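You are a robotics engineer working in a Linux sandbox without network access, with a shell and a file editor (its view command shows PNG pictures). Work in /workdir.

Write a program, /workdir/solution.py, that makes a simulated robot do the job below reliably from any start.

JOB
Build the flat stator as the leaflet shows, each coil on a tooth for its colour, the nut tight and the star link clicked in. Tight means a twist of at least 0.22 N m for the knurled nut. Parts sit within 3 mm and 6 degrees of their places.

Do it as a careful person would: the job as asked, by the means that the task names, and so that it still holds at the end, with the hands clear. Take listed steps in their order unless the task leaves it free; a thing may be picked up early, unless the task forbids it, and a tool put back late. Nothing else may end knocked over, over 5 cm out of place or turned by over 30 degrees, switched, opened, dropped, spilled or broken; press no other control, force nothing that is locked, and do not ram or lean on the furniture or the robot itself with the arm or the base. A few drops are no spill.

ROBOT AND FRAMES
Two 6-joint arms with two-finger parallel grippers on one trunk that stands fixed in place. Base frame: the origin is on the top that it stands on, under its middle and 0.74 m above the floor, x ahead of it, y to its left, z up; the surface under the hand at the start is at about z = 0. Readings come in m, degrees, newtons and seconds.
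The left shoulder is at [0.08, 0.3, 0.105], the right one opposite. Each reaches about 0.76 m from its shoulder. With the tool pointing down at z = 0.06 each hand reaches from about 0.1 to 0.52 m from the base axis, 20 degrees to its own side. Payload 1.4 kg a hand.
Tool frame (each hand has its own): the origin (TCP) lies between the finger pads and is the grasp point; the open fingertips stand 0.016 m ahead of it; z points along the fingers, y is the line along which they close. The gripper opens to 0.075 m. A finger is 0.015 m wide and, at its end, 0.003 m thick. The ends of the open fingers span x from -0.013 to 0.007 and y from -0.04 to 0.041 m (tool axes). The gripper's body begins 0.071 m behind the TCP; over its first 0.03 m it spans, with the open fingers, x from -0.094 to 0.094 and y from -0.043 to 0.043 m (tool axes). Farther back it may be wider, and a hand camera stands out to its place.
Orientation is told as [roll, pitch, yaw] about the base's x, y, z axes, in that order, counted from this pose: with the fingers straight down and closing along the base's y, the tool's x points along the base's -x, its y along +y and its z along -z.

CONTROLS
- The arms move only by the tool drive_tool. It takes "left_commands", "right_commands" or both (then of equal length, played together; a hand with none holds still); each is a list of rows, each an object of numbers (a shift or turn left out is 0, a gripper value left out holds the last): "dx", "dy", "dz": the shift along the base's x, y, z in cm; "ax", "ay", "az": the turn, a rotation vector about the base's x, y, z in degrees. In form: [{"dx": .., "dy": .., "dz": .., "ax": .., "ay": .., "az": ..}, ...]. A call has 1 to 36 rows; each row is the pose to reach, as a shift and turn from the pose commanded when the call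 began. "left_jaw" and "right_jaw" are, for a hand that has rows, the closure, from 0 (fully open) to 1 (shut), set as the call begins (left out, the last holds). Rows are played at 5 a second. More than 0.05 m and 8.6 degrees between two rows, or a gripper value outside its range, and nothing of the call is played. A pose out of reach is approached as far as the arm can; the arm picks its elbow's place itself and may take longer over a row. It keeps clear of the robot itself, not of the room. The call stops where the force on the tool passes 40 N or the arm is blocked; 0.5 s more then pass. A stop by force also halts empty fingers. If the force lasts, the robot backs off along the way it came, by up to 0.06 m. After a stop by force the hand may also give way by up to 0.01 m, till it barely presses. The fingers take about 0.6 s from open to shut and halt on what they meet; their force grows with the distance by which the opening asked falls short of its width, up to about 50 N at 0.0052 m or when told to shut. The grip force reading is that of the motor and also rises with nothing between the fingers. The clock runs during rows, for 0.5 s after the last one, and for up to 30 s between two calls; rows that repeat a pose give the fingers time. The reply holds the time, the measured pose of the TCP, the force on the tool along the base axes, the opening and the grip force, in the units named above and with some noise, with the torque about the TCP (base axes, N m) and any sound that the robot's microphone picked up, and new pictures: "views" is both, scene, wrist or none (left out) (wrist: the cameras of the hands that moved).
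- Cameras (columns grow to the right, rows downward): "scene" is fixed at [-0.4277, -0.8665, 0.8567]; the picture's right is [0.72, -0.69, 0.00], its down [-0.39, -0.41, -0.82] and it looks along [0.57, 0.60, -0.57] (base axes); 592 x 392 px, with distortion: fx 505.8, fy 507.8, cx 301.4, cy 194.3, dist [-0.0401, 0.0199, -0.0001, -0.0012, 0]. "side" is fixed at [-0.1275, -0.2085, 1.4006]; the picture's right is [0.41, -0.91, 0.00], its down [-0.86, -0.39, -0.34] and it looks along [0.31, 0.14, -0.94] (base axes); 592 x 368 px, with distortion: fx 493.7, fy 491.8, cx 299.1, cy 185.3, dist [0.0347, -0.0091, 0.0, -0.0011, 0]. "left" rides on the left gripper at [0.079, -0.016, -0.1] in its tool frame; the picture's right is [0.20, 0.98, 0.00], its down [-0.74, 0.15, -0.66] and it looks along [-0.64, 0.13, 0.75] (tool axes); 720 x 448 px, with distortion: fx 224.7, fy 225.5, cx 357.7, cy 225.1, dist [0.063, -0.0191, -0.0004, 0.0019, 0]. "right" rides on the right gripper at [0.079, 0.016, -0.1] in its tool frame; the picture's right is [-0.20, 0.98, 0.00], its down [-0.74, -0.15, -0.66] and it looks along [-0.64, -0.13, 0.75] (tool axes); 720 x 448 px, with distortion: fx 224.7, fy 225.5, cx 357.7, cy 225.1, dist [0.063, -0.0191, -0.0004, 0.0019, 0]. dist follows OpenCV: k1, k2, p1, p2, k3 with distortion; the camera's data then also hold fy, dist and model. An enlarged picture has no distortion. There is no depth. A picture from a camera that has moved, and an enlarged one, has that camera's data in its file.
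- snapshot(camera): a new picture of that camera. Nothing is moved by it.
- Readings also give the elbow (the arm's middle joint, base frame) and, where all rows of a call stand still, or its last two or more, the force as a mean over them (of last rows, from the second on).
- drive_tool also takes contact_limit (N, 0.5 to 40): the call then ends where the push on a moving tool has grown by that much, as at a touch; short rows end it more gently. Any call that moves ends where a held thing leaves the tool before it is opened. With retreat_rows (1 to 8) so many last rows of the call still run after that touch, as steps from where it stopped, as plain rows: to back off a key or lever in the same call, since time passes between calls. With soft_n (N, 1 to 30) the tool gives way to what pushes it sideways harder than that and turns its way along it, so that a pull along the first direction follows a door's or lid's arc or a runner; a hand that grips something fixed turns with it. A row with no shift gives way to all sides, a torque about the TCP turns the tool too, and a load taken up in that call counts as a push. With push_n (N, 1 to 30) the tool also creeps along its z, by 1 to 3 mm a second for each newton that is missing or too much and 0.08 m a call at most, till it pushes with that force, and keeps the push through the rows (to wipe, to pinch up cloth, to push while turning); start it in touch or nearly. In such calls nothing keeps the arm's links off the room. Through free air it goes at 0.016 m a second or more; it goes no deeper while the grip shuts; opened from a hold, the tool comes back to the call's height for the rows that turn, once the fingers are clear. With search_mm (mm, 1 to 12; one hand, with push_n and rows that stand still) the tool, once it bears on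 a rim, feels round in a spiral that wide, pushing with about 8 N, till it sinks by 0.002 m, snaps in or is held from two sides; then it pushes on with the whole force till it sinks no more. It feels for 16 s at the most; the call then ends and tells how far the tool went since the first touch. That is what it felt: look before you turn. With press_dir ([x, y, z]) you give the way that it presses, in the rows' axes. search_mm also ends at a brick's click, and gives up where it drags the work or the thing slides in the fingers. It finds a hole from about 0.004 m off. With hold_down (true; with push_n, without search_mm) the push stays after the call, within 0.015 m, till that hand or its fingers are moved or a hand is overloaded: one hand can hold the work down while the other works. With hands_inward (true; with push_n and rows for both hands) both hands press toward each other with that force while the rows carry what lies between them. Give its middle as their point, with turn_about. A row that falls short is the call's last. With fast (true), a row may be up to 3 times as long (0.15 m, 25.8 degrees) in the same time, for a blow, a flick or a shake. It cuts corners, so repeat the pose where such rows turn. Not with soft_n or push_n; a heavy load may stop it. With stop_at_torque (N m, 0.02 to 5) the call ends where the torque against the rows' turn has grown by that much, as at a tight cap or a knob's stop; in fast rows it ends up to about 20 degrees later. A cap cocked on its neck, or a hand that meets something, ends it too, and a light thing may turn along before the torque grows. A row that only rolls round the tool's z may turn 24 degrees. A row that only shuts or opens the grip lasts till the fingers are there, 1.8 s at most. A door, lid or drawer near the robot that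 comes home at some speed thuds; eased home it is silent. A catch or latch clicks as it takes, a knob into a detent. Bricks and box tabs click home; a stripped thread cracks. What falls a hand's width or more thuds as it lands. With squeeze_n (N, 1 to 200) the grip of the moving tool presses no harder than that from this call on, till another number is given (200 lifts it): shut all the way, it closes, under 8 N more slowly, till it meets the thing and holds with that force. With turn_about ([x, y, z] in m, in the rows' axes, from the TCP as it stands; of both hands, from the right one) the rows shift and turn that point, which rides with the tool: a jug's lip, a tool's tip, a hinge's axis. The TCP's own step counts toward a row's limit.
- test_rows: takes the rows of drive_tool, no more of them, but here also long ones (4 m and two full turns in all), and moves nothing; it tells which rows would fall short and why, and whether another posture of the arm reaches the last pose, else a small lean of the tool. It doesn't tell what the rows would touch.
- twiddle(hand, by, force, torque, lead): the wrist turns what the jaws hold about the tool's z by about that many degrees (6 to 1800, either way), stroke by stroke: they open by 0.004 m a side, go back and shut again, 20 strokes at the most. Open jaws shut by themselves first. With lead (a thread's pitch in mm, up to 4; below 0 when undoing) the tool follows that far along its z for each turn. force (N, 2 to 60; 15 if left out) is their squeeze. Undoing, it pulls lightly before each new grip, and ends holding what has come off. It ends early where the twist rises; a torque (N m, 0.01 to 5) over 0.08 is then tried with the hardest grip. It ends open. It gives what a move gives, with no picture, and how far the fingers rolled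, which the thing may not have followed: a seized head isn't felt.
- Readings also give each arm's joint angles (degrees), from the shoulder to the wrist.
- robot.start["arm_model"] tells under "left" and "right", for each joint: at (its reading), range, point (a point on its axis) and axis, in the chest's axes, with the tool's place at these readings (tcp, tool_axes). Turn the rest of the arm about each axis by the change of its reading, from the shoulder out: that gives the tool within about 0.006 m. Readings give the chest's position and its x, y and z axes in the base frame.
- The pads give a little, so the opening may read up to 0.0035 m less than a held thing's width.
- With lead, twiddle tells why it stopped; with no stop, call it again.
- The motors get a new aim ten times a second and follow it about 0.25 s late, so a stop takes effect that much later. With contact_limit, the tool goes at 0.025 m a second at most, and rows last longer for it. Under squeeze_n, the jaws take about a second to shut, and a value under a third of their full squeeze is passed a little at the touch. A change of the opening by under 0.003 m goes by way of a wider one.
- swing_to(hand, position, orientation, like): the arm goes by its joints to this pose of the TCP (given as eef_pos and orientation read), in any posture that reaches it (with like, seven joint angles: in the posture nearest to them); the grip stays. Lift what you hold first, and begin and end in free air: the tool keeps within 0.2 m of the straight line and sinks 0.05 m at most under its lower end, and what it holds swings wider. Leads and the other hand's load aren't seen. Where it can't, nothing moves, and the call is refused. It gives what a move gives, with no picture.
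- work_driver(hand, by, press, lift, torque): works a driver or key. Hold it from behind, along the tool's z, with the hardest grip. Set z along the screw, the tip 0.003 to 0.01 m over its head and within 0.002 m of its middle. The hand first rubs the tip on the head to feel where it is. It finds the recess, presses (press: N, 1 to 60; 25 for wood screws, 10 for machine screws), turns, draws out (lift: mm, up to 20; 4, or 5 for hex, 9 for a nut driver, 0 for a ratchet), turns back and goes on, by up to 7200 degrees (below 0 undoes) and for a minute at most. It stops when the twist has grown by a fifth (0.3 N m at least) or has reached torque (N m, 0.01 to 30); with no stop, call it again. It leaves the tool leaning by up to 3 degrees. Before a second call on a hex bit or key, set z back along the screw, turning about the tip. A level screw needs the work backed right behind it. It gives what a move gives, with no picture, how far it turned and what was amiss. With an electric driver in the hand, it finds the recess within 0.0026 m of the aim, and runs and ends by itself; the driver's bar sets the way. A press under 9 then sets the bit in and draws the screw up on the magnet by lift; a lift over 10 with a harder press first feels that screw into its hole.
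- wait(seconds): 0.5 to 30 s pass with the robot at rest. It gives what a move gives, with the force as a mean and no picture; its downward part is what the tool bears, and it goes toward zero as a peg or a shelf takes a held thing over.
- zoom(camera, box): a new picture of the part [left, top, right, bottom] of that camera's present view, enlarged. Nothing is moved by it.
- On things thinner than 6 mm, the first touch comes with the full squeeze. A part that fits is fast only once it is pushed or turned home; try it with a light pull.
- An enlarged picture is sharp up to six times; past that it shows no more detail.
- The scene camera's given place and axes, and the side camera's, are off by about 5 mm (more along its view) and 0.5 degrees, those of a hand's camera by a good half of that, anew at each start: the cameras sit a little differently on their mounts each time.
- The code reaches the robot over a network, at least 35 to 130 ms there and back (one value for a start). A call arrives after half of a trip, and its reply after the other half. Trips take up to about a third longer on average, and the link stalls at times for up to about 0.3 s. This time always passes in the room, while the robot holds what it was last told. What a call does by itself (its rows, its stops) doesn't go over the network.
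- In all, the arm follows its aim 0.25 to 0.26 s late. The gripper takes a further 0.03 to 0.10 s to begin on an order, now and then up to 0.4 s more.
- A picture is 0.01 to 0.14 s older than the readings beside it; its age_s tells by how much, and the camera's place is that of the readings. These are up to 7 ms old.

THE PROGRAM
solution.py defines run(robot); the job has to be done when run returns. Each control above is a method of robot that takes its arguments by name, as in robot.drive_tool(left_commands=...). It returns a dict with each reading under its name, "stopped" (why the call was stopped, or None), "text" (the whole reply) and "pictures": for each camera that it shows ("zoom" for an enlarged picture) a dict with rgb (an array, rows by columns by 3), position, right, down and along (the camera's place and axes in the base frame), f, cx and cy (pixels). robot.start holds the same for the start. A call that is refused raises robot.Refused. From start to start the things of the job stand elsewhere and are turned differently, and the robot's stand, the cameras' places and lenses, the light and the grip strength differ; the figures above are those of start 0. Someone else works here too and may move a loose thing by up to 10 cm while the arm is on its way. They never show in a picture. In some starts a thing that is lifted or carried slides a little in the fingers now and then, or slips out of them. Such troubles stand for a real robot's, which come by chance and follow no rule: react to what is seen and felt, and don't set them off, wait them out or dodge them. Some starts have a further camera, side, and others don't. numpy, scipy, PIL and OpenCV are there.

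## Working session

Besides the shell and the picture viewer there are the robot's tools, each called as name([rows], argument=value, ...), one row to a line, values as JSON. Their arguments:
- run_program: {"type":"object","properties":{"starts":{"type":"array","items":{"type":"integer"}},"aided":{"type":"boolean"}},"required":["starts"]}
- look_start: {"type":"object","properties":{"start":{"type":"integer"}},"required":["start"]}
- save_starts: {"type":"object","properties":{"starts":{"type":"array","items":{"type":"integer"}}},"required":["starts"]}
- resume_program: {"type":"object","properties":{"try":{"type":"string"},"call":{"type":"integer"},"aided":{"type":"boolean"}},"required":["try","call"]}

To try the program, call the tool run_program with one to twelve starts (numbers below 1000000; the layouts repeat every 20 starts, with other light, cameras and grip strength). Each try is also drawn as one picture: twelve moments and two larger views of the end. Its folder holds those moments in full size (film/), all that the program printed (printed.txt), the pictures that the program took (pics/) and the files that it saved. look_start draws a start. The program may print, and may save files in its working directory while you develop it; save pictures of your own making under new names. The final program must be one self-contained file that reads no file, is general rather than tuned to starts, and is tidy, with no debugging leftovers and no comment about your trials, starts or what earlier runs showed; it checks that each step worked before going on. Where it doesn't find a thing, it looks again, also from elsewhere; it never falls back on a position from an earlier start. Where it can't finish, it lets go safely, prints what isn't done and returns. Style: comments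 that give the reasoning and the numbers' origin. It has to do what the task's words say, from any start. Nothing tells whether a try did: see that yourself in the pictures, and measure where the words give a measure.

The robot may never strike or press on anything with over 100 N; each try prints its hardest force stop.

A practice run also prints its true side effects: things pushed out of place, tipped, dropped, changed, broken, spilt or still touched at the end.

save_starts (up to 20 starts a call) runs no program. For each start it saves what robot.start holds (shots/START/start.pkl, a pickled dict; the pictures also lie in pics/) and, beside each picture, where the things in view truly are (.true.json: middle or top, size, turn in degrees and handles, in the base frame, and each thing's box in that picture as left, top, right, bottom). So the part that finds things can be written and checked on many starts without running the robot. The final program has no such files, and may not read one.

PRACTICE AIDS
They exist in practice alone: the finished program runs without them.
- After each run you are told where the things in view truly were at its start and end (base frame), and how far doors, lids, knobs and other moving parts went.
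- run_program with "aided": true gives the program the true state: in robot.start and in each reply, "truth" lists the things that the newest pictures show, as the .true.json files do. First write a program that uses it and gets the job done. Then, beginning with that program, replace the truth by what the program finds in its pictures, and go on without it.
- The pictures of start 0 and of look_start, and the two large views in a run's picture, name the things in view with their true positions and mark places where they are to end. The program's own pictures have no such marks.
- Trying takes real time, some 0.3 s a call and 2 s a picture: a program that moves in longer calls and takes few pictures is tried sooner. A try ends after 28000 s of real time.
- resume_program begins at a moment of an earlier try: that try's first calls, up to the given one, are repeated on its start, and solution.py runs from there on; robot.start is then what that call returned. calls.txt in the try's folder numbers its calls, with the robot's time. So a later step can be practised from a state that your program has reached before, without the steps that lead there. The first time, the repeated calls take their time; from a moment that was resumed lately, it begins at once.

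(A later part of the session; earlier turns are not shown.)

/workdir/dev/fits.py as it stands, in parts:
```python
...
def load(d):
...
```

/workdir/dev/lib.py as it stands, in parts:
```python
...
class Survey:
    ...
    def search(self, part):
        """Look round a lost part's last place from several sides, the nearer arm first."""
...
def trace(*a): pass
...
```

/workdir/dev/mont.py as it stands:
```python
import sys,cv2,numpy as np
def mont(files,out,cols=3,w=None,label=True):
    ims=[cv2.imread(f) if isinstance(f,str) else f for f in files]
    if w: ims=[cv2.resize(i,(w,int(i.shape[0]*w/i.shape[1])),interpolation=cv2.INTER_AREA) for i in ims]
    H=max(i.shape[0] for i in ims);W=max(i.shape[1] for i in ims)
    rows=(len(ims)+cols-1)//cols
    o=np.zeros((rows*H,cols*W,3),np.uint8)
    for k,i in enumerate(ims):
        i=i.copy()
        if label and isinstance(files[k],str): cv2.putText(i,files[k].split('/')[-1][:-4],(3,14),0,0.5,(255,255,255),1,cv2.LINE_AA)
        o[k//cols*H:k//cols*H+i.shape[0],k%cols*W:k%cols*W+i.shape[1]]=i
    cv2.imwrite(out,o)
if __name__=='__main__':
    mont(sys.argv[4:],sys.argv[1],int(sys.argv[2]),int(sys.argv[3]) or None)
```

run_program(starts=[20,21,23,24,25,27,28,14,35,36,18,19])

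```text
start 20: the program ran to its end; ended at 711 s after 559 calls; force stops 0; side effects: none; picture: runs/021_start20/film.png
truly, at the start (base frame, m): coil middle [0.457, 0.119, 0.01], turned -5.0 degrees; coil middle [0.384, -0.238, 0.01], turned 142.0 degrees; coil middle [0.409, 0.193, 0.01], turned -126.0 degrees; coil middle [0.445, -0.313, 0.01], turned -169.0 degrees; coil middle [0.321, 0.172, 0.01], turned 63.0 degrees; coil middle [0.206, 0.065, 0.01], turned -125.0 degrees; coil middle [0.378, 0.101, 0.01], turned 19.0 degrees; coil middle [0.298, 0.248, 0.01], turned 46.0 degrees; coil middle [0.331, -0.428, 0.01], turned -108.0 degrees; clamp disc middle [0.348, 0.342, 0.008], turned 23.0 degrees; knurled nut middle [0.527, -0.434, 0.007], turned 43.0 degrees; star link middle [0.192, -0.4, 0.012], turned 178.0 degrees; stator core middle [0.355, -0.05, 0.031], turned -90.0 degrees; work gloves middle [0.624, 0.398, 0.013], turned -82.0 degrees; leaflet middle [0.607, -0.049, 0.133], turned -92.0 degrees
truly, at the end (base frame, m): coil middle [0.393, -0.093, 0.024], turned -60.0 degrees; coil middle [0.329, -0.082, 0.024], turned -140.0 degrees; coil middle [0.33, -0.018, 0.024], turned 140.0 degrees; coil middle [0.318, -0.05, 0.024], turned 180.0 degrees; coil middle [0.415, -0.067, 0.024], turned -20.0 degrees; coil middle [0.359, -0.099, 0.024], turned -100.0 degrees; coil middle [0.393, -0.007, 0.024], turned 60.0 degrees; coil middle [0.359, -0.001, 0.024], turned 100.0 degrees; coil middle [0.415, -0.033, 0.024], turned 20.0 degrees; clamp disc middle [0.368, -0.05, 0.041], turned -59.0 degrees; knurled nut middle [0.368, -0.05, 0.056], turned 104.0 degrees; star link middle [0.277, -0.05, 0.033], turned -90.0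 degrees; work gloves middle [0.624, 0.398, 0.013], turned -82.0 degrees
Setback: the yellow coil has slipped out of the fingers.
The stator is built.
calls 560 wall 1155 cpu 48

start 21: the program ran to its end; ended at 774 s after 629 calls; force stops 0; side effects: none; picture: runs/021_start21/film.png
truly, at the start (base frame, m): coil middle [0.128, 0.224, 0.01], turned -126.0 degrees; coil middle [0.327, -0.122, 0.01], turned -39.0 degrees; coil middle [0.32, 0.295, 0.01], turned 70.0 degrees; coil middle [0.469, -0.116, 0.01], turned 136.0 degrees; coil middle [0.175, 0.11, 0.01], turned 167.0 degrees; coil middle [0.397, -0.346, 0.01], turned 151.0 degrees; coil middle [0.251, 0.367, 0.01], turned 89.0 degrees; coil middle [0.49, 0.149, 0.01], turned -102.0 degrees; coil middle [0.188, -0.244, 0.01], turned 2.0 degrees; clamp disc middle [0.417, 0.448, 0.008], turned 68.0 degrees; knurled nut middle [0.404, -0.153, 0.007], turned -4.0 degrees; star link middle [0.55, -0.214, 0.012], turned 99.0 degrees; stator core middle [0.355, 0.05, 0.031], turned -90.0 degrees; work gloves middle [0.624, 0.498, 0.013], turned -82.0 degrees; leaflet middle [0.632, 0.05, 0.133], turned -90.0 degrees
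truly, at the end (base frame, m): coil middle [0.392, 0.006, 0.024], turned -60.0 degrees; coil middle [0.329, 0.019, 0.024], turned -140.0 degrees; coil middle [0.415, 0.067, 0.024], turned 20.0 degrees; coil middle [0.318, 0.05, 0.024], turned 179.0 degrees; coil middle [0.415, 0.033, 0.024], turned -20.0 degrees; coil middle [0.329, 0.082, 0.024], turned 140.0 degrees; coil middle [0.393, 0.094, 0.024], turned 60.0 degrees; coil middle [0.359, 0.099, 0.024], turned 100.0 degrees; coil middle [0.359, 0.001, 0.024], turned -100.0 degrees; clamp disc middle [0.367, 0.05, 0.041], turned -71.0 degrees; knurled nut middle [0.368, 0.05, 0.056], turned -13.0 degrees; star link middle [0.277, 0.05, 0.033], turned -90.0 degrees; work gloves middle [0.624, 0.498, 0.013], turned -82.0 degrees; stator core middle [0.354, 0.05, 0.031], turned -90.0 degrees
Setback: the blue coil is caught on something.
Setback: the left arm does not reach that far.
The stator is built.
calls 630 wall 1243 cpu 48

start 23: the program ran to its end; ended at 693 s after 544 calls; force stops 0; side effects: none; picture: runs/021_start23/film.png
truly, at the start (base frame, m): coil middle [0.382, 0.065, 0.01], turned 84.0 degrees; coil middle [0.275, -0.259, 0.01], turned 145.0 degrees; coil middle [0.292, 0.175, 0.01], turned -146.0 degrees; coil middle [0.373, -0.267, 0.01], turned -12.0 degrees; coil middle [0.389, 0.173, 0.01], turned -91.0 degrees; coil middle [0.374, -0.474, 0.01], turned -160.0 degrees; coil middle [0.09, 0.139, 0.01], turned 120.0 degrees; coil middle [0.455, 0.209, 0.01], turned -159.0 degrees; coil middle [0.154, -0.347, 0.01], turned -121.0 degrees; clamp disc middle [0.176, -0.043, 0.008], turned 39.0 degrees; knurled nut middle [0.453, -0.398, 0.007], turned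 100.0 degrees; star link middle [0.433, -0.317, 0.012], turned -15.0 degrees; stator core middle [0.355, -0.1, 0.031], turned -90.0 degrees; work gloves middle [0.624, 0.348, 0.013], turned -82.0 degrees; leaflet middle [0.596, -0.086, 0.133], turned -87.0 degrees
truly, at the end (base frame, m): coil middle [0.318, -0.1, 0.024], turned 180.0 degrees; coil middle [0.33, -0.132, 0.024], turned -140.0 degrees; coil middle [0.33, -0.068, 0.024], turned 140.0 degrees; coil middle [0.393, -0.143, 0.024], turned -60.0 degrees; coil middle [0.415, -0.117, 0.024], turned -20.0 degrees; coil middle [0.36, -0.149, 0.024], turned -100.0 degrees; coil middle [0.392, -0.057, 0.024], turned 60.0 degrees; coil middle [0.359, -0.051, 0.024], turned 100.0 degrees; coil middle [0.415, -0.084, 0.024], turned 20.0 degrees; clamp disc middle [0.369, -0.1, 0.041], turned 37.0 degrees; knurled nut middle [0.368, -0.1, 0.056], turned 130.0 degrees; star link middle [0.277, -0.1, 0.033], turned -90.0 degrees; work gloves middle [0.624, 0.348, 0.013], turned -82.0 degrees; stator core middle [0.354, -0.1, 0.031], turned -90.0 degrees
The stator is built.
calls 545 wall 1146 cpu 42

start 24: the program ran to its end; ended at 741 s after 608 calls; force stops 0; side effects: none; picture: runs/021_start24/film.png
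truly, at the start (base frame, m): coil middle [0.163, 0.056, 0.01], turned 116.0 degrees; coil middle [0.411, -0.263, 0.01], turned -115.0 degrees; coil middle [0.471, 0.247, 0.01], turned -164.0 degrees; coil middle [0.591, -0.44, 0.01], turned 81.0 degrees; coil middle [0.233, 0.043, 0.01], turned 171.0 degrees; coil middle [0.161, -0.386, 0.01], turned 16.0 degrees; coil middle [0.417, 0.079, 0.01], turned -22.0 degrees; coil middle [0.36, 0.176, 0.01], turned 180.0 degrees; coil middle [0.516, -0.345, 0.01], turned -171.0 degrees; clamp disc middle [0.246, 0.225, 0.008], turned 138.0 degrees; knurled nut middle [0.369, -0.44, 0.007], turned -57.0 degrees; star link middle [0.426, -0.393, 0.012], turned -111.0 degrees; stator core middle [0.355, -0.1, 0.031], turned -90.0 degrees; work gloves middle [0.624, 0.348, 0.013], turned -82.0 degrees; leaflet middle [0.627, -0.084, 0.133], turned -88.0 degrees
truly, at the end (base frame, m): coil middle [0.318, -0.1, 0.024], turned -180.0 degrees; coil middle [0.33, -0.132, 0.024], turned -140.0 degrees; coil middle [0.33, -0.067, 0.024], turned 140.0 degrees; coil middle [0.393, -0.144, 0.024], turned -60.0 degrees; coil middle [0.359, -0.051, 0.024], turned 100.0 degrees; coil middle [0.36, -0.149, 0.024], turned -100.0 degrees; coil middle [0.393, -0.057, 0.024], turned 60.0 degrees; coil middle [0.415, -0.117, 0.024], turned -20.0 degrees; coil middle [0.415, -0.083, 0.024], turned 19.0 degrees; clamp disc middle [0.368, -0.099, 0.041], turned 137.0 degrees; knurled nut middle [0.368, -0.1, 0.056], turned -25.0 degrees; star link middle [0.277, -0.1, 0.033], turned -90.0 degrees; work gloves middle [0.624, 0.348, 0.013], turned -82.0 degrees; stator core middle [0.354, -0.1, 0.031], turned -90.0 degrees
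Setback: the red coil does not sit.
Setback: the yellow coil has slipped out of the fingers.
The stator is built.
calls 609 wall 1257 cpu 47

start 25: the program ran to its end; ended at 678 s after 542 calls; force stops 0; side effects: none; picture: runs/021_start25/film.png
truly, at the start (base frame, m): coil middle [0.271, 0.2, 0.01], turned 11.0 degrees; coil middle [0.446, -0.092, 0.01], turned -14.0 degrees; coil middle [0.314, 0.347, 0.01], turned 40.0 degrees; coil middle [0.163, -0.088, 0.01], turned -51.0 degrees; coil middle [0.477, 0.195, 0.01], turned -119.0 degrees; coil middle [0.5, 0.025, 0.01], turned -170.0 degrees; coil middle [0.48, 0.483, 0.01], turned -146.0 degrees; coil middle [0.353, 0.468, 0.01], turned -130.0 degrees; coil middle [0.222, -0.218, 0.01], turned -34.0 degrees; clamp disc middle [0.371, 0.25, 0.008], turned 155.0 degrees; knurled nut middle [0.374, -0.148, 0.007], turned -103.0 degrees; star link middle [0.45, -0.283, 0.012], turned -40.0 degrees; stator core middle [0.355, 0.05, 0.031], turned -90.0 degrees; work gloves middle [0.624, 0.498, 0.013], turned -82.0 degrees; leaflet middle [0.632, 0.05, 0.133], turned -90.0 degrees
truly, at the end (base frame, m): coil middle [0.393, 0.093, 0.024], turned 60.0 degrees; coil middle [0.415, 0.033, 0.024], turned -20.0 degrees; coil middle [0.33, 0.083, 0.024], turned 140.0 degrees; coil middle [0.392, 0.007, 0.024], turned -60.0 degrees; coil middle [0.33, 0.018, 0.024], turned -140.0 degrees; coil middle [0.415, 0.067, 0.024], turned 20.0 degrees; coil middle [0.318, 0.05, 0.024], turned -180.0 degrees; coil middle [0.359, 0.099, 0.024], turned 100.0 degrees; coil middle [0.359, 0.001, 0.024], turned -100.0 degrees; clamp disc middle [0.368, 0.051, 0.041], turned 16.0 degrees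; knurled nut middle [0.368, 0.05, 0.056], turned 177.0 degrees; star link middle [0.277, 0.05, 0.033], turned -90.0 degrees; work gloves middle [0.624, 0.498, 0.013], turned -82.0 degrees; stator core middle [0.354, 0.05, 0.031], turned -90.0 degrees
The stator is built.
calls 543 wall 1163 cpu 42

start 27: the program ran to its end; ended at 677 s after 500 calls; force stops 0; side effects: none; picture: runs/021_start27/film.png
truly, at the start (base frame, m): coil middle [0.304, 0.261, 0.01], turned -170.0 degrees; coil middle [0.241, -0.27, 0.01], turned -78.0 degrees; coil middle [0.489, -0.027, 0.01], turned -94.0 degrees; coil middle [0.411, -0.404, 0.01], turned -136.0 degrees; coil middle [0.125, 0.216, 0.01], turned -4.0 degrees; coil middle [0.474, -0.225, 0.01], turned 15.0 degrees; coil middle [0.438, 0.213, 0.01], turned 111.0 degrees; coil middle [0.219, 0.153, 0.01], turned -122.0 degrees; coil middle [0.192, 0.031, 0.01], turned 29.0 degrees; clamp disc middle [0.376, 0.39, 0.008], turned 144.0 degrees; knurled nut middle [0.384, -0.15, 0.007], turned 131.0 degrees; star link middle [0.398, -0.275, 0.012], turned 136.0 degrees; work gloves middle [0.624, 0.448, 0.013], turned -82.0 degrees; stator core middle [0.355, 0.0, 0.031], turned -90.0 degrees; leaflet middle [0.63, -0.014, 0.133], turned -90.0 degrees
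truly, at the end (base frame, m): coil middle [0.318, 0.0, 0.024], turned -180.0 degrees; coil middle [0.33, -0.032, 0.024], turned -140.0 degrees; coil middle [0.414, 0.017, 0.024], turned 20.0 degrees; coil middle [0.392, -0.044, 0.024], turned -60.0 degrees; coil middle [0.359, 0.049, 0.024], turned 100.0 degrees; coil middle [0.359, -0.05, 0.024], turned -100.0 degrees; coil middle [0.393, 0.043, 0.024], turned 60.0 degrees; coil middle [0.415, -0.017, 0.024], turned -20.0 degrees; coil middle [0.33, 0.032, 0.024], turned 140.0 degrees; clamp disc middle [0.368, 0.0, 0.041], turned -157.0 degrees; knurled nut middle [0.368, 0.0, 0.056], turned 112.0 degrees; star link middle [0.277, 0.0, 0.033], turned -90.0 degrees; work gloves middle [0.624, 0.448, 0.013], turned -82.0 degrees
Setback: the yellow coil is not where it was.
The stator is built.
calls 501 wall 1113 cpu 45

start 28: the program ran to its end; ended at 697 s after 564 calls; force stops 0; side effects: none; picture: runs/021_start28/film.png
truly, at the start (base frame, m): coil middle [0.361, 0.267, 0.01], turned -167.0 degrees; coil middle [0.438, -0.15, 0.01], turned -8.0 degrees; coil middle [0.113, 0.024, 0.01], turned 103.0 degrees; coil middle [0.262, -0.305, 0.01], turned -152.0 degrees; coil middle [0.437, 0.02, 0.01], turned 9.0 degrees; coil middle [0.255, 0.008, 0.01], turned 132.0 degrees; coil middle [0.117, 0.158, 0.01], turned -37.0 degrees; coil middle [0.36, 0.026, 0.01], turned 160.0 degrees; coil middle [0.151, -0.26, 0.01], turned 78.0 degrees; clamp disc middle [0.404, 0.137, 0.008], turned 120.0 degrees; knurled nut middle [0.268, -0.495, 0.007], turned -92.0 degrees; star link middle [0.337, -0.393, 0.012], turned -140.0 degrees; leaflet middle [0.575, -0.213, 0.133], turned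 -90.0 degrees; stator core middle [0.305, -0.15, 0.031], turned -90.0 degrees; work gloves middle [0.574, 0.298, 0.013], turned -82.0 degrees
truly, at the end (base frame, m): coil middle [0.268, -0.149, 0.024], turned -180.0 degrees; coil middle [0.365, -0.167, 0.024], turned -20.0 degrees; coil middle [0.279, -0.118, 0.024], turned 140.0 degrees; coil middle [0.342, -0.193, 0.024], turned -60.0 degrees; coil middle [0.309, -0.1, 0.024], turned 100.0 degrees; coil middle [0.365, -0.133, 0.024], turned 20.0 degrees; coil middle [0.343, -0.107, 0.024], turned 60.0 degrees; coil middle [0.279, -0.182, 0.024], turned -140.0 degrees; coil middle [0.309, -0.199, 0.024], turned -100.0 degrees; clamp disc middle [0.318, -0.151, 0.041], turned 117.0 degrees; knurled nut middle [0.318, -0.15, 0.056], turned 15.0 degrees; star link middle [0.227, -0.15, 0.033], turned -90.0 degrees; work gloves middle [0.574, 0.298, 0.013], turned -82.0 degrees; stator core middle [0.304, -0.15, 0.031], turned -90.0 degrees; leaflet middle [0.575, -0.213, 0.133], turned -90.0 degrees
Setback: the yellow coil is caught on something.
The stator is built.
calls 565 wall 1233 cpu 41

start 14: the program ran to its end; ended at 715 s after 532 calls; force stops 0; side effects: none; picture: runs/021_start14/film.png
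truly, at the start (base frame, m): coil middle [0.212, 0.028, 0.01], turned -137.0 degrees; coil middle [0.16, -0.103, 0.01], turned -148.0 degrees; coil middle [0.311, 0.078, 0.01], turned 106.0 degrees; coil middle [0.261, -0.277, 0.01], turned 81.0 degrees; coil middle [0.5, -0.002, 0.01], turned -11.0 degrees; coil middle [0.209, -0.437, 0.01], turned -68.0 degrees; coil middle [0.411, 0.217, 0.01], turned -61.0 degrees; coil middle [0.138, -0.036, 0.01], turned 80.0 degrees; coil middle [0.477, -0.334, 0.01], turned -31.0 degrees; clamp disc middle [0.444, 0.114, 0.008], turned 51.0 degrees; knurled nut middle [0.169, -0.301, 0.007], turned -10.0 degrees; star link middle [0.254, -0.337, 0.012], turned -76.0 degrees; stator core middle [0.355, -0.1, 0.031], turned -90.0 degrees; work gloves middle [0.624, 0.348, 0.013], turned -82.0 degrees; leaflet middle [0.632, -0.1, 0.133], turned -90.0 degrees
truly, at the end (base frame, m): coil middle [0.319, -0.099, 0.024], turned 180.0 degrees; coil middle [0.33, -0.132, 0.024], turned -140.0 degrees; coil middle [0.331, -0.067, 0.024], turned 140.0 degrees; coil middle [0.394, -0.057, 0.024], turned 60.0 degrees; coil middle [0.36, -0.05, 0.024], turned 100.0 degrees; coil middle [0.416, -0.083, 0.024], turned 20.0 degrees; coil middle [0.393, -0.143, 0.024], turned -60.0 degrees; coil middle [0.415, -0.117, 0.024], turned -20.0 degrees; coil middle [0.359, -0.149, 0.024], turned -100.0 degrees; clamp disc middle [0.368, -0.099, 0.041], turned -10.0 degrees; knurled nut middle [0.368, -0.1, 0.056], turned 13.0 degrees; star link middle [0.277, -0.099, 0.033], turned -90.0 degrees; work gloves middle [0.624, 0.348, 0.013], turned -82.0 degrees; stator core middle [0.355, -0.1, 0.031], turned -90.0 degrees
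Setback: the fingers can't get down to the knurled nut.
The stator is built.
calls 533 wall 1192 cpu 45

start 35: the program ran to its end; ended at 670 s after 519 calls; force stops 0; side effects: none; picture: runs/021_start35/film.png
truly, at the start (base frame, m): coil middle [0.322, 0.112, 0.01], turned -28.0 degrees; coil middle [0.516, -0.454, 0.01], turned -63.0 degrees; coil middle [0.209, 0.179, 0.01], turned -61.0 degrees; coil middle [0.303, -0.421, 0.01], turned 162.0 degrees; coil middle [0.35, 0.274, 0.01], turned -149.0 degrees; coil middle [0.202, -0.25, 0.01], turned 108.0 degrees; coil middle [0.431, 0.069, 0.01], turned -49.0 degrees; coil middle [0.164, 0.004, 0.01], turned 93.0 degrees; coil middle [0.531, -0.384, 0.01], turned -39.0 degrees; clamp disc middle [0.452, 0.323, 0.008], turned 48.0 degrees; knurled nut middle [0.448, -0.256, 0.007], turned 6.0 degrees; star link middle [0.307, -0.263, 0.012], turned 43.0 degrees; stator core middle [0.355, -0.1, 0.031], turned -90.0 degrees; work gloves middle [0.624, 0.348, 0.013], turned -82.0 degrees; leaflet middle [0.6, -0.082, 0.133], turned -86.0 degrees
truly, at the end (base frame, m): coil middle [0.393, -0.057, 0.024], turned 60.0 degrees; coil middle [0.415, -0.117, 0.024], turned -20.0 degrees; coil middle [0.33, -0.067, 0.024], turned 140.0 degrees; coil middle [0.319, -0.099, 0.024], turned 180.0 degrees; coil middle [0.36, -0.05, 0.024], turned 100.0 degrees; coil middle [0.415, -0.083, 0.024], turned 20.0 degrees; coil middle [0.393, -0.144, 0.024], turned -60.0 degrees; coil middle [0.329, -0.132, 0.024], turned -140.0 degrees; coil middle [0.359, -0.15, 0.024], turned -100.0 degrees; clamp disc middle [0.368, -0.099, 0.041], turned -12.0 degrees; knurled nut middle [0.368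, -0.1, 0.056], turned 175.0 degrees; star link middle [0.277, -0.1, 0.033], turned -90.0 degrees; work gloves middle [0.624, 0.348, 0.013], turned -82.0 degrees; stator core middle [0.355, -0.1, 0.031], turned -90.0 degrees
Setback: the red coil is not where it was.
The stator is built.
calls 520 wall 1157 cpu 47

start 36: the program ran to its end; ended at 678 s after 520 calls; force stops 0; side effects: none; picture: runs/021_start36/film.png
truly, at the start (base frame, m): coil middle [0.218, -0.165, 0.01], turned -175.0 degrees; coil middle [0.164, -0.239, 0.01], turned 82.0 degrees; coil middle [0.311, 0.085, 0.01], turned -118.0 degrees; coil middle [0.375, -0.244, 0.01], turned 105.0 degrees; coil middle [0.244, 0.184, 0.01], turned 85.0 degrees; coil middle [0.156, -0.056, 0.01], turned -105.0 degrees; coil middle [0.34, 0.147, 0.01], turned 86.0 degrees; coil middle [0.209, 0.088, 0.01], turned 93.0 degrees; coil middle [0.33, -0.315, 0.01], turned -110.0 degrees; clamp disc middle [0.247, 0.292, 0.008], turned -80.0 degrees; knurled nut middle [0.508, -0.336, 0.007], turned -12.0 degrees; star link middle [0.456, -0.355, 0.012], turned -55.0 degrees; stator core middle [0.355, -0.1, 0.031], turned -90.0 degrees; work gloves middle [0.624, 0.348, 0.013], turned -82.0 degrees; leaflet middle [0.586, -0.065, 0.133], turned -91.0 degrees
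truly, at the end (base frame, m): coil middle [0.393, -0.057, 0.024], turned 59.0 degrees; coil middle [0.415, -0.118, 0.024], turned -20.0 degrees; coil middle [0.33, -0.067, 0.024], turned 140.0 degrees; coil middle [0.318, -0.099, 0.024], turned 180.0 degrees; coil middle [0.36, -0.05, 0.024], turned 100.0 degrees; coil middle [0.415, -0.083, 0.024], turned 20.0 degrees; coil middle [0.393, -0.143, 0.024], turned -60.0 degrees; coil middle [0.329, -0.132, 0.024], turned -141.0 degrees; coil middle [0.359, -0.149, 0.024], turned -101.0 degrees; clamp disc middle [0.368, -0.1, 0.041], turned -81.0 degrees; knurled nut middle [0.368, -0.1, 0.056], turned 165.0 degrees; star link middle [0.277, -0.099, 0.033], turned -90.0 degrees; work gloves middle [0.624, 0.348, 0.013], turned -82.0 degrees; stator core middle [0.354, -0.1, 0.031], turned -90.0 degrees
The stator is built.
calls 521 wall 1144 cpu 40

start 18: the program ran to its end; ended at 623 s after 475 calls; force stops 0; side effects: none; picture: runs/021_start18/film.png
truly, at the start (base frame, m): coil middle [0.143, 0.254, 0.01], turned -109.0 degrees; coil middle [0.345, -0.455, 0.01], turned -33.0 degrees; coil middle [0.438, 0.093, 0.01], turned 55.0 degrees; coil middle [0.291, -0.279, 0.01], turned -60.0 degrees; coil middle [0.338, 0.182, 0.01], turned 72.0 degrees; coil middle [0.179, -0.142, 0.01], turned 48.0 degrees; coil middle [0.442, 0.236, 0.01], turned 176.0 degrees; coil middle [0.221, 0.111, 0.01], turned 0.0 degrees; coil middle [0.486, -0.396, 0.01], turned 141.0 degrees; clamp disc middle [0.31, 0.093, 0.008], turned -2.0 degrees; knurled nut middle [0.392, -0.302, 0.007], turned -146.0 degrees; star link middle [0.12, -0.149, 0.012], turned -12.0 degrees; stator core middle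 [0.355, -0.1, 0.031], turned -90.0 degrees; work gloves middle [0.624, 0.348, 0.013], turned -82.0 degrees; leaflet middle [0.612, -0.061, 0.133], turned -86.0 degrees
truly, at the end (base frame, m): coil middle [0.392, -0.057, 0.024], turned 60.0 degrees; coil middle [0.329, -0.132, 0.024], turned -140.0 degrees; coil middle [0.415, -0.083, 0.024], turned 20.0 degrees; coil middle [0.393, -0.143, 0.024], turned -60.0 degrees; coil middle [0.36, -0.051, 0.024], turned 100.0 degrees; coil middle [0.36, -0.149, 0.024], turned -100.0 degrees; coil middle [0.318, -0.1, 0.024], turned -180.0 degrees; coil middle [0.416, -0.117, 0.024], turned -20.0 degrees; coil middle [0.331, -0.068, 0.024], turned 140.0 degrees; clamp disc middle [0.369, -0.1, 0.041], turned 138.0 degrees; knurled nut middle [0.368, -0.1, 0.056], turned -154.0 degrees; star link middle [0.277, -0.1, 0.033], turned -90.0 degrees; work gloves middle [0.624, 0.348, 0.013], turned -82.0 degrees; stator core middle [0.354, -0.1, 0.031], turned -90.0 degrees
The stator is built.
calls 476 wall 1044 cpu 39

start 19: the program ran to its end; ended at 700 s after 544 calls; force stops 0; side effects: none; picture: runs/021_start19/film.png
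truly, at the start (base frame, m): coil middle [0.18, -0.062, 0.01], turned 54.0 degrees; coil middle [0.62, -0.364, 0.01], turned 83.0 degrees; coil middle [0.322, 0.294, 0.01], turned -168.0 degrees; coil middle [0.464, -0.258, 0.01], turned -11.0 degrees; coil middle [0.353, 0.218, 0.01], turned 82.0 degrees; coil middle [0.366, -0.462, 0.01], turned -95.0 degrees; coil middle [0.137, 0.133, 0.01], turned -52.0 degrees; coil middle [0.344, 0.097, 0.01], turned 53.0 degrees; coil middle [0.404, -0.329, 0.01], turned -37.0 degrees; clamp disc middle [0.459, 0.234, 0.008], turned 85.0 degrees; knurled nut middle [0.184, -0.239, 0.007], turned -138.0 degrees; star link middle [0.452, -0.397, 0.012], turned -50.0 degrees; stator core middle [0.355, -0.1, 0.031], turned -90.0 degrees; work gloves middle [0.624, 0.348, 0.013], turned -82.0 degrees; leaflet middle [0.621, -0.073, 0.133], turned -89.0 degrees
truly, at the end (base frame, m): coil middle [0.318, -0.099, 0.024], turned 179.0 degrees; coil middle [0.415, -0.117, 0.024], turned -21.0 degrees; coil middle [0.331, -0.067, 0.024], turned 140.0 degrees; coil middle [0.393, -0.143, 0.024], turned -60.0 degrees; coil middle [0.33, -0.132, 0.024], turned -140.0 degrees; coil middle [0.415, -0.083, 0.024], turned 20.0 degrees; coil middle [0.393, -0.056, 0.024], turned 60.0 degrees; coil middle [0.359, -0.05, 0.024], turned 99.0 degrees; coil middle [0.359, -0.149, 0.024], turned -101.0 degrees; clamp disc middle [0.368, -0.1, 0.041], turned 83.0 degrees; knurled nut middle [0.368, -0.1, 0.056], turned -30.0 degrees; star link middle [0.277, -0.099, 0.033], turned -90.0 degrees; work gloves middle [0.624, 0.348, 0.013], turned -82.0 degrees; stator core middle [0.354, -0.1, 0.031], turned -90.0 degrees
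Setback: the red coil is not where it was.
The stator is built.
calls 545 wall 1213 cpu 49
```

```bash
cd /workdir && cp solution.py /tmp/solution_021.py && cp -r src /tmp/src_021; cd dev; python3 why.py 021 2 | grep -v "heard: snap" | grep -v "SLID \[ *-\?[01]\.[0-9]* *-\?[01]\.[0-9]* *-\?[23]\." | cut -c1-190 | head -90; ls ../runs/021_start20 ../runs/021_start20/film
```

```text
== 021_start14 533 calls
370 STATE
375 pick knurled nut right 15 0.56 [-1.4 -1.  -8.1  1.3 -0.9  0. ]
377   <right [0.1678, -0.3065, 0.0184] w0.0449 stopped in row 6 (right hand): the force on the tool changed by as much as was asked; the commanded pose now lies on the row's line, as far alo
377 SETBACK the fingers can't get down to the knurled nut
== 021_start18 476 calls
138  SLID [-0.2 -3.3 -2.5  8.9  1.3  5.5]
== 021_start19 545 calls
122 cal 14 0.82 [364.5 -99.7] [ 0.8  1.  -0.3  2.4 -0.3 -1.2] [ 0.3  0.1  0.5  0.5  0.7 -0. ]
122 STATE
126 SETBACK the red coil is not where it was
== 021_start20 560 calls
208  shut 33.30 [-2.8  1.1  1.3]
210  held 33.30 [-1.1 -1.3  1.8 -0.1  0.4  0.3]
211   <left [0.354, 0.0068, 0.08] w0.0 stopped in row 11 (left hand): the held thing left the tool; the commanded pose is now the measured one  stopped in row 11 (left hand): the held thing 
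211 SETBACK the yellow coil has slipped out of the fingers
338  SLID [ 1.3 -1.9  1.6  0.3  0.8  0. ]
== 021_start21 630 calls
269  down [-1.2 -0.9  1.1  0.3 -0.1  0.2] [0.3 0.3 1.2]
270  shut 33.20 [ 4.1 -0.5  0.7]
271   <left [0.3174, 0.2951, 0.0605] w0.0023 stopped in row 5 (left hand): the held thing left the tool; the commanded pose is now the measured one  stopped in row 5 (left hand): the held th
272 SETBACK the blue coil is caught on something
428  line [ 0.4  1.1 11.6  0.7 -0.1 -0. ] [ 6.1 -1.3  0.7]
431  line [ 0.4  0.7 11.8 -0.8  0.4 -0. ] [-1.7  0.8 -2.2]
432 SETBACK the left arm does not reach that far
== 021_start23 545 calls
99 NOTE barred [ 90.7 146.6] left 1.15
127 NOTE barred [ 90.7 146.6] right 2.00
129 NOTE barred [ 90.7 146.6] left 6.00
130 NOTE barred [ 90.7 146.6] left 7.00
== 021_start24 609 calls
173  home [-0.8 -1.4 -0.  -0.1 -0.2 -0.1] [1.8 0.  3.6]
177  seated [ 0.3  0.8 -3.6 -1.7 -0.5 -0.3]
177 SETBACK the red coil does not sit
285  down [ 0.9 -0.6  1.8  0.2  0.  -0.2] [0.5 1.7 1.6]
286  shut 33.60 [-0.7 -2.9 -0.7]
287   <right [0.1753, 0.0456, 0.0668] w0.0019 stopped in row 5 (right hand): the held thing left the tool; the commanded pose is now the measured one  stopped in row 5 (right hand): the held
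287 SETBACK the yellow coil has slipped out of the fingers
== 021_start25 543 calls
521  SLID [-3.5 -0.2  0.6 -0.1  0.9 -0.3]
== 021_start27 501 calls
199 cal 14 0.76 [367.7  -0.2] [-0.9  0.5 -0.2  0.4 -3.1 -1.6] [-0.1  0.9 -0.3  1.6  2.   3.3]
199 STATE
205 SETBACK the yellow coil is not where it was
== 021_start28 565 calls
107  SLID [-1.8 -1.4  1.5  0.9  0.7  0.3]
198  down [-1.3 -0.7 -0.5 -0.3  0.1 -0.2] [2.1 2.1 1.2]
199  shut 33.40 [-1.3 -1.  -1. ]
200   <right [0.4364, 0.02, 0.0683] w0.002 stopped in row 5 (right hand): the held thing left the tool; the commanded pose is now the measured one  stopped in row 5 (right hand): the held th
201 SETBACK the yellow coil is caught on something
== 021_start35 520 calls
55 found blue coil [ 207.2 -246.     0. ] 0.00
68 STATE
73 SETBACK the red coil is not where it was
== 021_start36 521 calls
../runs/021_start20:
calls.txt
film
film.png
fits.pkl
found.pkl
log.pkl
pics
printed.txt
solution.py
states.pkl
trace.txt

../runs/021_start20/film:
00_0s.png
01_23s.png
02_63s.png
03_86s.png
04_126s.png
05_156s.png
06_218s.png
07_277s.png
08_393s.png
09_490s.png
10_647s.png
11_711s.png
```

```bash
cd /workdir/dev && python3 - <<'E'
from fits import *
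ims=[]
for d in sorted(glob.glob('/workdir/runs/021_*')):
    f=[f for f in load(d) if f['kind']=='core'];F=load(d);i=max(f['i'] for f in F if f['kind']=='blue')
    g=[x for x in f if x['i']<i][-1];im=cv2.imread(g['file']);cv2.putText(im,d[18:],(5,30),0,1,(255,255,255),2);ims.append(im)
mont(ims,'m2.png',4,380)
E
python3 fits.py 021_start14 375; cp m.png a1.png; python3 fits.py 021_start24 177;cp m.png a2.png; grep -A12 "^211 SETB" ../runs/021_start20/trace.txt | cut -c1-120; grep -A8 "^377 SETB" ../runs/021_start14/trace.txt | cut -c1-120;  grep -h "pick kn" ../runs/021*/trace.txt; python3 fits.py 021_start20 215; python3 -c "
from util import *
mont([cv2.imread(f) for f in ('a1.png','a2.png','m.png')],'m.png',3,520)"
```

```text
211 SETBACK the yellow coil has slipped out of the fingers
216 found yellow coil [353.5  85.6  17. ] 88.30
221 pick yellow coil left -10 0.25 [-5.7  6.  -0.2  0.4  0.7 -0.1]
223 pick yellow coil left -10 0.25 [ 0.1  0.6 -0.3  0.5  0.7  0.1]
225  down [ 0.4 -0.2  1.2  0.3  0.4  0. ] [-1.1  0.4  1.8]
226  shut 33.30 [ 2.3 -1.   0.5]
228  held 33.30 [-0.2 -1.3  0.7  0.1  0.5  0. ]
231  line [-1.6  0.8 39.   0.3  0.3 -0.6] [-3.7  3.3 -1.9]
234  line [-1.4  0.9 28.9  0.4  0.1 -0.6] [ 0.  -0.1 -0.2]
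237  line [ 0.3  0.7 23.4  0.2 -0.1 -0.4] [ 5.6 -5.7 -0.3]
240  line [ 0.6 -0.2 24.1 -0.1 -0.1 -0.1] [ 0.3 -0.6 -2. ]
243  line [-0.3 -0.8 25.6 -0.2  0.1 -0. ] [ 0.5 -0.1 -1.8]
244  enter [ 1.  -0.7 16.6 -0.2  0.1  0.1] [ 2.7 -3.5 -0.1]
377 SETBACK the fingers can't get down to the knurled nut
381 pick knurled nut right 30 13.25 [-0.2  2.1  7.9 -0.2  0.3  0. ]
383 pick knurled nut right 30 13.25 [ 0.3  0.4  1.  -0.4  0.2  0. ]
385  down [-0.6 -0.2  1.7 -0.1  0.2 -0.2] [0.2 0.2 2.3]
386  shut 33.10 [-1.1  0.1  1.7]
387  held 33.10 [0. 0. 0. 0. 0. 0.]
391  set 0.00 [ 1.1 -0.8 -2.2 -0.6  0.1  0.2] [-0.2 -0.7  0.6]
396 pick knurled nut right 0 0.00 [ 2.9  0.1  0.8 -0.7 -0.3 -0. ]
398  down [ 0.5  0.6  1.   0.2  0.3 -0.3] [ 0.9 -0.8  1.3]
375 pick knurled nut right 15 0.56 [-1.4 -1.  -8.1  1.3 -0.9  0. ]
381 pick knurled nut right 30 13.25 [-0.2  2.1  7.9 -0.2  0.3  0. ]
383 pick knurled nut right 30 13.25 [ 0.3  0.4  1.  -0.4  0.2  0. ]
396 pick knurled nut right 0 0.00 [ 2.9  0.1  0.8 -0.7 -0.3 -0. ]
354 pick knurled nut right 0 0.00 [-2.5 -3.6 -1.2  0.1 -0.4 -0. ]
356 pick knurled nut right 0 0.00 [-0.1 -0.   0.4 -0.1 -0.2 -0. ]
358 pick knurled nut right 0 0.00 [ 0.   0.1 -0.2  0.1 -0.  -0. ]
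399 pick knurled nut right 0 0.00 [ 2.6  2.1 -0.2 -0.3 -0.4  0. ]
401 pick knurled nut right 0 0.00 [-0.   0.4  0.2 -0.8 -0.7  0. ]
406 pick knurled nut right -15 0.56 [ 0.5  0.7 -0.6 -1.1 -0.8 -0. ]
420 pick knurled nut right 0 0.00 [ 0.2 -0.8  0.1 -0.1 -0.7 -0. ]
392 pick knurled nut right 0 0.00 [-4.6 -4.5 -1.9 -0.  -0.2 -0. ]
394 pick knurled nut right 0 0.00 [ 0.6 -0.4  0.4  0.2 -1.  -0. ]
396 pick knurled nut right 0 0.00 [-0.4  0.1  0.3  0.2 -0.2  0. ]
412 pick knurled nut left 0 0.00 [ 0.9 -4.9 -1.2  0.4 -0.   0. ]
414 pick knurled nut left 0 0.00 [-0.6 -0.2  0.2  0.   0.2  0. ]
441 pick knurled nut left 0 0.00 [ 0.5 -0.1 -3.3  0.4 -0.2 -0. ]
407 pick knurled nut right 0 0.00 [-2.8 -0.9 -1.8  0.1 -0.7 -0. ]
468 pick knurled nut right 0 0.00 [-3.7 -0.1 -0.3 -0.2 -0.7  0. ]
470 pick knurled nut right 0 0.00 [-0.8 -1.3  0.4 -0.4 -0.3 -0. ]
380 pick knurled nut right 0 0.00 [-1.6 -1.4 -1.3 -0.2 -0.4 -0. ]
396 pick knurled nut left 0 0.00 [ 1.8  1.6  0.2 -0.6  0.7 -0. ]
398 pick knurled nut left 0 0.00 [ 1.2  0.9  0.2 -0.2  0.3 -0. ]
400 pick knurled nut left 0 0.00 [-0.3  0.1 -0.1 -0.4  0.8 -0. ]
362 pick knurled nut right 0 0.00 [-5.4 -3.4 -1.2  0.3 -0.2 -0. ]
364 pick knurled nut right 0 0.00 [ 0.1 -0.1  0.7  0.1  0.2  0. ]
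418 pick knurled nut right 0 0.00 [-2.9  1.6  0.6 -0.3 -0.4  0. ]
420 pick knurled nut right 0 0.00 [-0.2 -0.2  0.6 -0.5 -0.6 -0. ]
376 pick knurled nut right 0 0.00 [-0.5 -0.7 -0.8 -0.9 -0.5  0. ]
385 pick knurled nut right 0 0.00 [ 0.2 -2.2 -1.6 -0.7 -0.4 -0. ]Traceback (most recent call last):
  File "/workdir/dev/fits.py", line 25, in <module>
    G=[f for f in F if f['i']==i];im=draw(lib.Picture(loadpic(G[0]['file'])),[(f['shape'],f['pose'],f['bl']) for f in G])
                                                              ~^^^
IndexError: list index out of range
```

View /workdir/dev/m2.png

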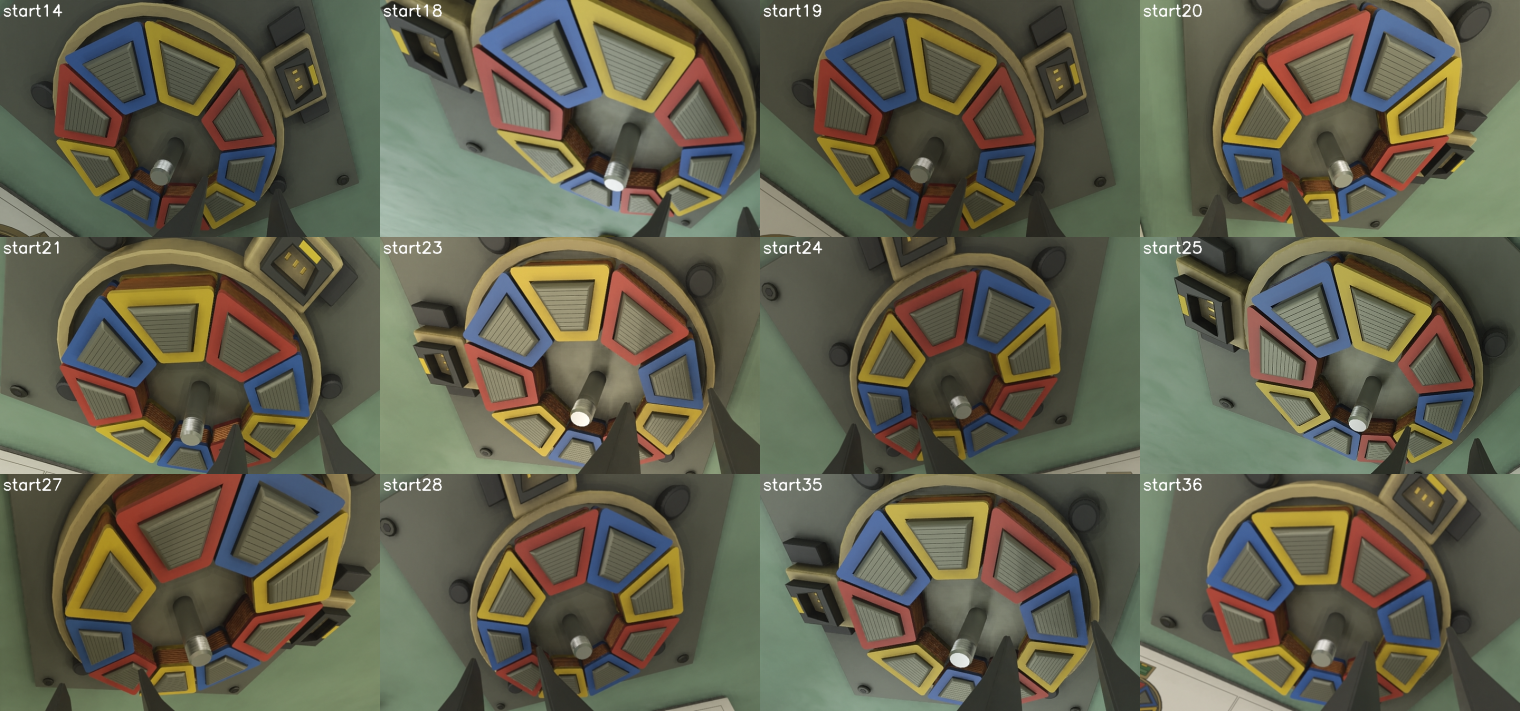

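View /workdir/dev/m.png

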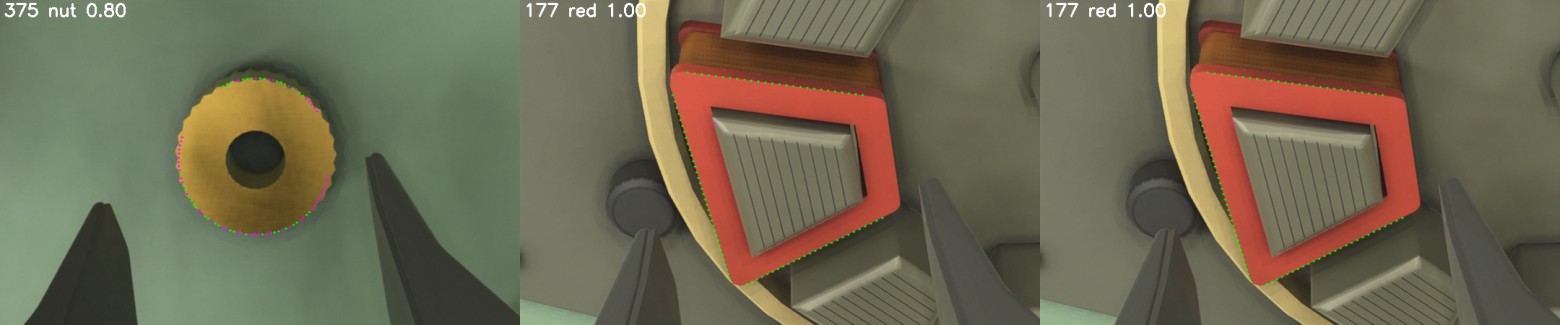

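```bash
cd /workdir/dev && python3 - <<'E'
import glob,re,numpy as np
np.set_printoptions(precision=1,suppress=True,linewidth=200)
Z=[];S=[];H=[];E=[];L=[];D=[]
for f in glob.glob('../runs/021_*/trace.txt'):
    prev='';n=0
    for l in open(f):
        v=re.search(r'\[(.*?)\]',l);v=v and np.array(v.group(1).split(),float);w=l.split()[1]
        if w=='pick' and prev!='pick' and 'coil' in l: Z.append(v)
        if w=='seated' and v is not None: S.append(v)
        if w=='home': H.append(v)
        if w=='down': D.append(v)
        if w=='line': n+=1
        if w=='enter': E.append(v[2]);L.append(n);n=0
        prev=w
for n,A in(('pick',Z),('seated',S),('home',H),('down',D)): print(n,len(A));print(np.percentile(A,[0,2,50,98,100],axis=0))
print(np.sort(E));print(np.bincount(L))
E
grep -B6 -A4 " set [1-9]" ../runs/021_*/trace.txt | cut -c13-130; grep -B8 -A3 "^432 SETB" ../runs/021_start21/trace.txt | cut -c1-100; grep -h -E "push|started" ../runs/021*/trace.txt
```

```text
pick 138
[[ -8.9 -12.1 -42.6  -3.5  -0.2  -2.9]
 [ -6.4  -8.4  -4.8  -1.2  -0.2  -0.9]
 [ -1.8  -0.9   0.8   0.1   0.2  -0.1]
 [  4.2   9.7   5.4   1.    1.    0.6]
 [  8.3  14.1   8.    1.1   2.6  12. ]]
seated 121
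[[-1.1 -0.8 -3.6 -3.2 -1.6 -0.9]
 [-0.7 -0.8 -1.4 -2.8 -0.9 -0.6]
 [-0.1  0.1  0.5  0.   0.1  0. ]
 [ 0.7  0.9  1.1  1.2  1.   0.5]
 [ 0.8  1.2  1.5  3.4  1.6  0.7]]
home 121
[[-1.8 -1.4 -0.7 -0.3 -0.5 -0.4]
 [-1.2 -1.2 -0.3 -0.3 -0.4 -0.3]
 [ 0.1  0.   0.4  0.   0.   0. ]
 [ 0.9  1.2  0.9  0.4  0.3  0.3]
 [ 1.1  1.6  2.1  0.4  0.5  0.3]]
down 185
[[-3.9 -2.6 -2.5 -0.4 -0.2 -0.6]
 [-1.8 -1.6 -0.6 -0.4 -0.2 -0.4]
 [-0.4 -0.1  1.1  0.   0.1  0. ]
 [ 1.5  1.4  2.5  0.3  0.4  0.7]
 [ 1.8  2.7  2.9  0.4  0.5  1.1]]
[ 0.1  0.4  0.7  0.8  1.   1.   1.   1.2  1.5  1.5  1.8  2.9  3.5  3.6  3.6  3.7  3.7  3.8  4.   4.  12.5 13.8 14.  14.1 14.4 14.5 14.5 14.6 14.8 14.9 14.9 14.9 14.9 15.  15.3 15.3 15.3 15.4 15.4
 15.5 15.5 15.5 15.6 15.6 15.7 15.8 16.  16.1 16.1 16.1 16.2 16.2 16.3 16.3 16.3 16.3 16.4 16.4 16.4 16.4 16.5 16.5 16.5 16.5 16.6 16.6 16.6 16.6 16.6 16.6 16.6 16.6 16.7 16.7 16.7 16.7 16.8 16.8
 16.8 16.8 16.8 16.8 16.8 16.9 17.  17.  17.  17.1 17.1 17.1 17.1 17.2 17.2 17.2 17.3 17.3 17.3 17.3 17.3 17.4 17.4 17.4 17.4 17.4 17.4 17.5 17.5 17.5 17.5 17.5 17.5 17.5 17.6 17.6 17.6 17.6 17.6
 17.6 17.6 17.6 17.6 17.7 17.7 17.7 17.8 17.8 17.8 17.8 17.8 17.8 17.9 17.9 17.9 18.2 18.3 18.3 18.4 18.5 18.9 19.1 19.6]
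[ 0  5 27 54 31 14  6  1  2  1]
start20/trace.txt-254 pick yellow coil right 15 8.56 [-2.9 -0.1 -0.2 -3.5  2.6  0.6]
start20/trace.txt-256 pick yellow coil right 15 8.56 [-1.9  1.  -0.3  0.  -0.   0.2]
start20/trace.txt-258 pick yellow coil right 15 8.56 [ 0.1  0.2 -0.4  0.   0.  -0. ]
start20/trace.txt-260  down [-0.9 -1.3  1.4  0.1  0.1  0.5] [-4.5 -4.4 -0.2]
start20/trace.txt-261  shut 33.20 [2.2 1.6 2.9]
start20/trace.txt-262  held 33.20 [0. 0. 0. 0. 0. 0.]
start20/trace.txt:266  set 27.00 [-0.2 -0.8 -2.  -0.4 -0.2  0.3] [ 1.5 -0.5  2.5]
start20/trace.txt-272 pick yellow coil right -10 0.25 [-2.5 -0.9 -8.9 -0.7 -0.2 -1.9]
start20/trace.txt-274  down [-0.4 -0.7 -0.6  0.2  0.5  0.6] [-1.8 -0.4  1.1]
start20/trace.txt-275  shut 33.50 [-2.8 -0.9  0.6]
start20/trace.txt-277  held 33.50 [ 1.5 -0.  -1.5 -0.6 -0.8  0.3]
414 pick knurled nut left 0 0.00 [-0.6 -0.2  0.2  0.   0.2  0. ]
416  down [-0.5  0.3  0.8 -0.   0.3 -0.1] [ 1.1 -1.1  1.2]
417  shut 33.40 [-0.1  0.2 -0.6]
419  held 33.40 [-1.2 -0.6 -0.5  0.5 -0.6 -0. ]
422  line [ 2.9  2.1 19.8  2.9 -4.5  0. ] [-3.8  3.1 -3. ]
425  line [-0.3 -0.1  9.3  1.3  0.4 -0. ] [-3.   1.3 -4.6]
428  line [ 0.4  1.1 11.6  0.7 -0.1 -0. ] [ 6.1 -1.3  0.7]
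431  line [ 0.4  0.7 11.8 -0.8  0.4 -0. ] [-1.7  0.8 -2.2]
432 SETBACK the left arm does not reach that far
436  set 0.00 [-0.9  0.1  4.8  0.   0.2  0.5] [ 1.3 -0.3 13.3]
441 pick knurled nut left 0 0.00 [ 0.5 -0.1 -3.3  0.4 -0.2 -0. ]
443  down [-1.   0.6  1.8  0.   0.3 -0.1] [ 1.  -0.9  1.5]
417  started [ 0.8  0.   7.5  1.6 -2.1  0. ] [ 4.1 -0.6  3.4]
528  push [-0.   0.4 -1.   0.2  0.1  0.1] [ 2.4  1.1 14.1] snap
377  started [ 0.1 -0.1  8.1 -0.6 -0.1 -0. ] [5.9 2.4 1.6]
471  push [-0.5  0.9 -0.8  0.2 -0.4  0.8] [ 2.   3.6 17. ] snap
419  started [ 0.4 -0.1  7.9  0.2 -1.1  0. ] [ 2.9 -1.   3.7]
540  push [ 0.7 -0.1 -1.7  0.2 -0.3  0.6] [ 3.4  2.9 13.2] snap
441  started [ 0.5 -0.1  7.7  0.4 -0.8 -0. ] [-0.8 -1.6  2.3]
555  push [ 0.8  0.1 -0.8 -0.3 -0.2  0.4] [ 2.6  0.1 10.4] snap
459  started [ 0.8 -0.   7.3 -0.2 -1.1 -0. ] [ 2.5 -4.1  5.7]
625  push [ 0.7 -0.2 -1.3 -0.  -0.5 -0.2] [ 2.   2.1 12. ] snap
425  started [ 0.3 -0.2  7.8 -0.7 -1.2 -0. ] [2.6 0.3 2.8]
540  push [-0.1  0.3 -1.2  0.1 -0.6  0.4] [ 2.5  2.2 17.3] snap
488  started [ 0.6 -0.1  7.7 -0.4 -1.7 -0. ] [2.9 2.2 3.3]
604  push [-0.1  0.  -1.4 -0.4  0.   0. ] [ 2.9  0.8 17.1] snap
418  started [ 0.6  0.1  7.7  0.6 -0.7 -0. ] [ 1.9 -2.4  4.7]
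538  push [-0.4  0.7 -1.2  0.2  0.   0.3] [2.8 3.5 8.7] snap
379  started [ 0.1 -0.2  8.1 -1.1  0.1 -0. ] [3.2 3.2 2. ]
496  push [ 0.8  0.1 -0.6  0.3 -0.   0.1] [ 2.1  4.2 11.6] snap
441  started [-0.1 -0.1  8.3  0.   0.3  0. ] [-1.6 -2.8  3.9]
560  push [ 0.   0.5 -0.9 -0.1 -0.   0.2] [ 4.1 -1.9 18.6] snap
391  started [ 0.1  0.1  8.3  0.9 -0.1 -0. ] [2.7 0.6 4.9]
515  push [ 0.7  0.1 -1.2  0.2  0.   0.4] [ 3.8  3.2 13. ] snap
400  started [ 0.3 -0.1  7.7 -1.1 -0.8 -0. ] [4.1 0.3 5.4]
516  push [ 0.   0.5 -1.6  0.1  0.   0.1] [ 2.4  0.5 12.6] snap
```

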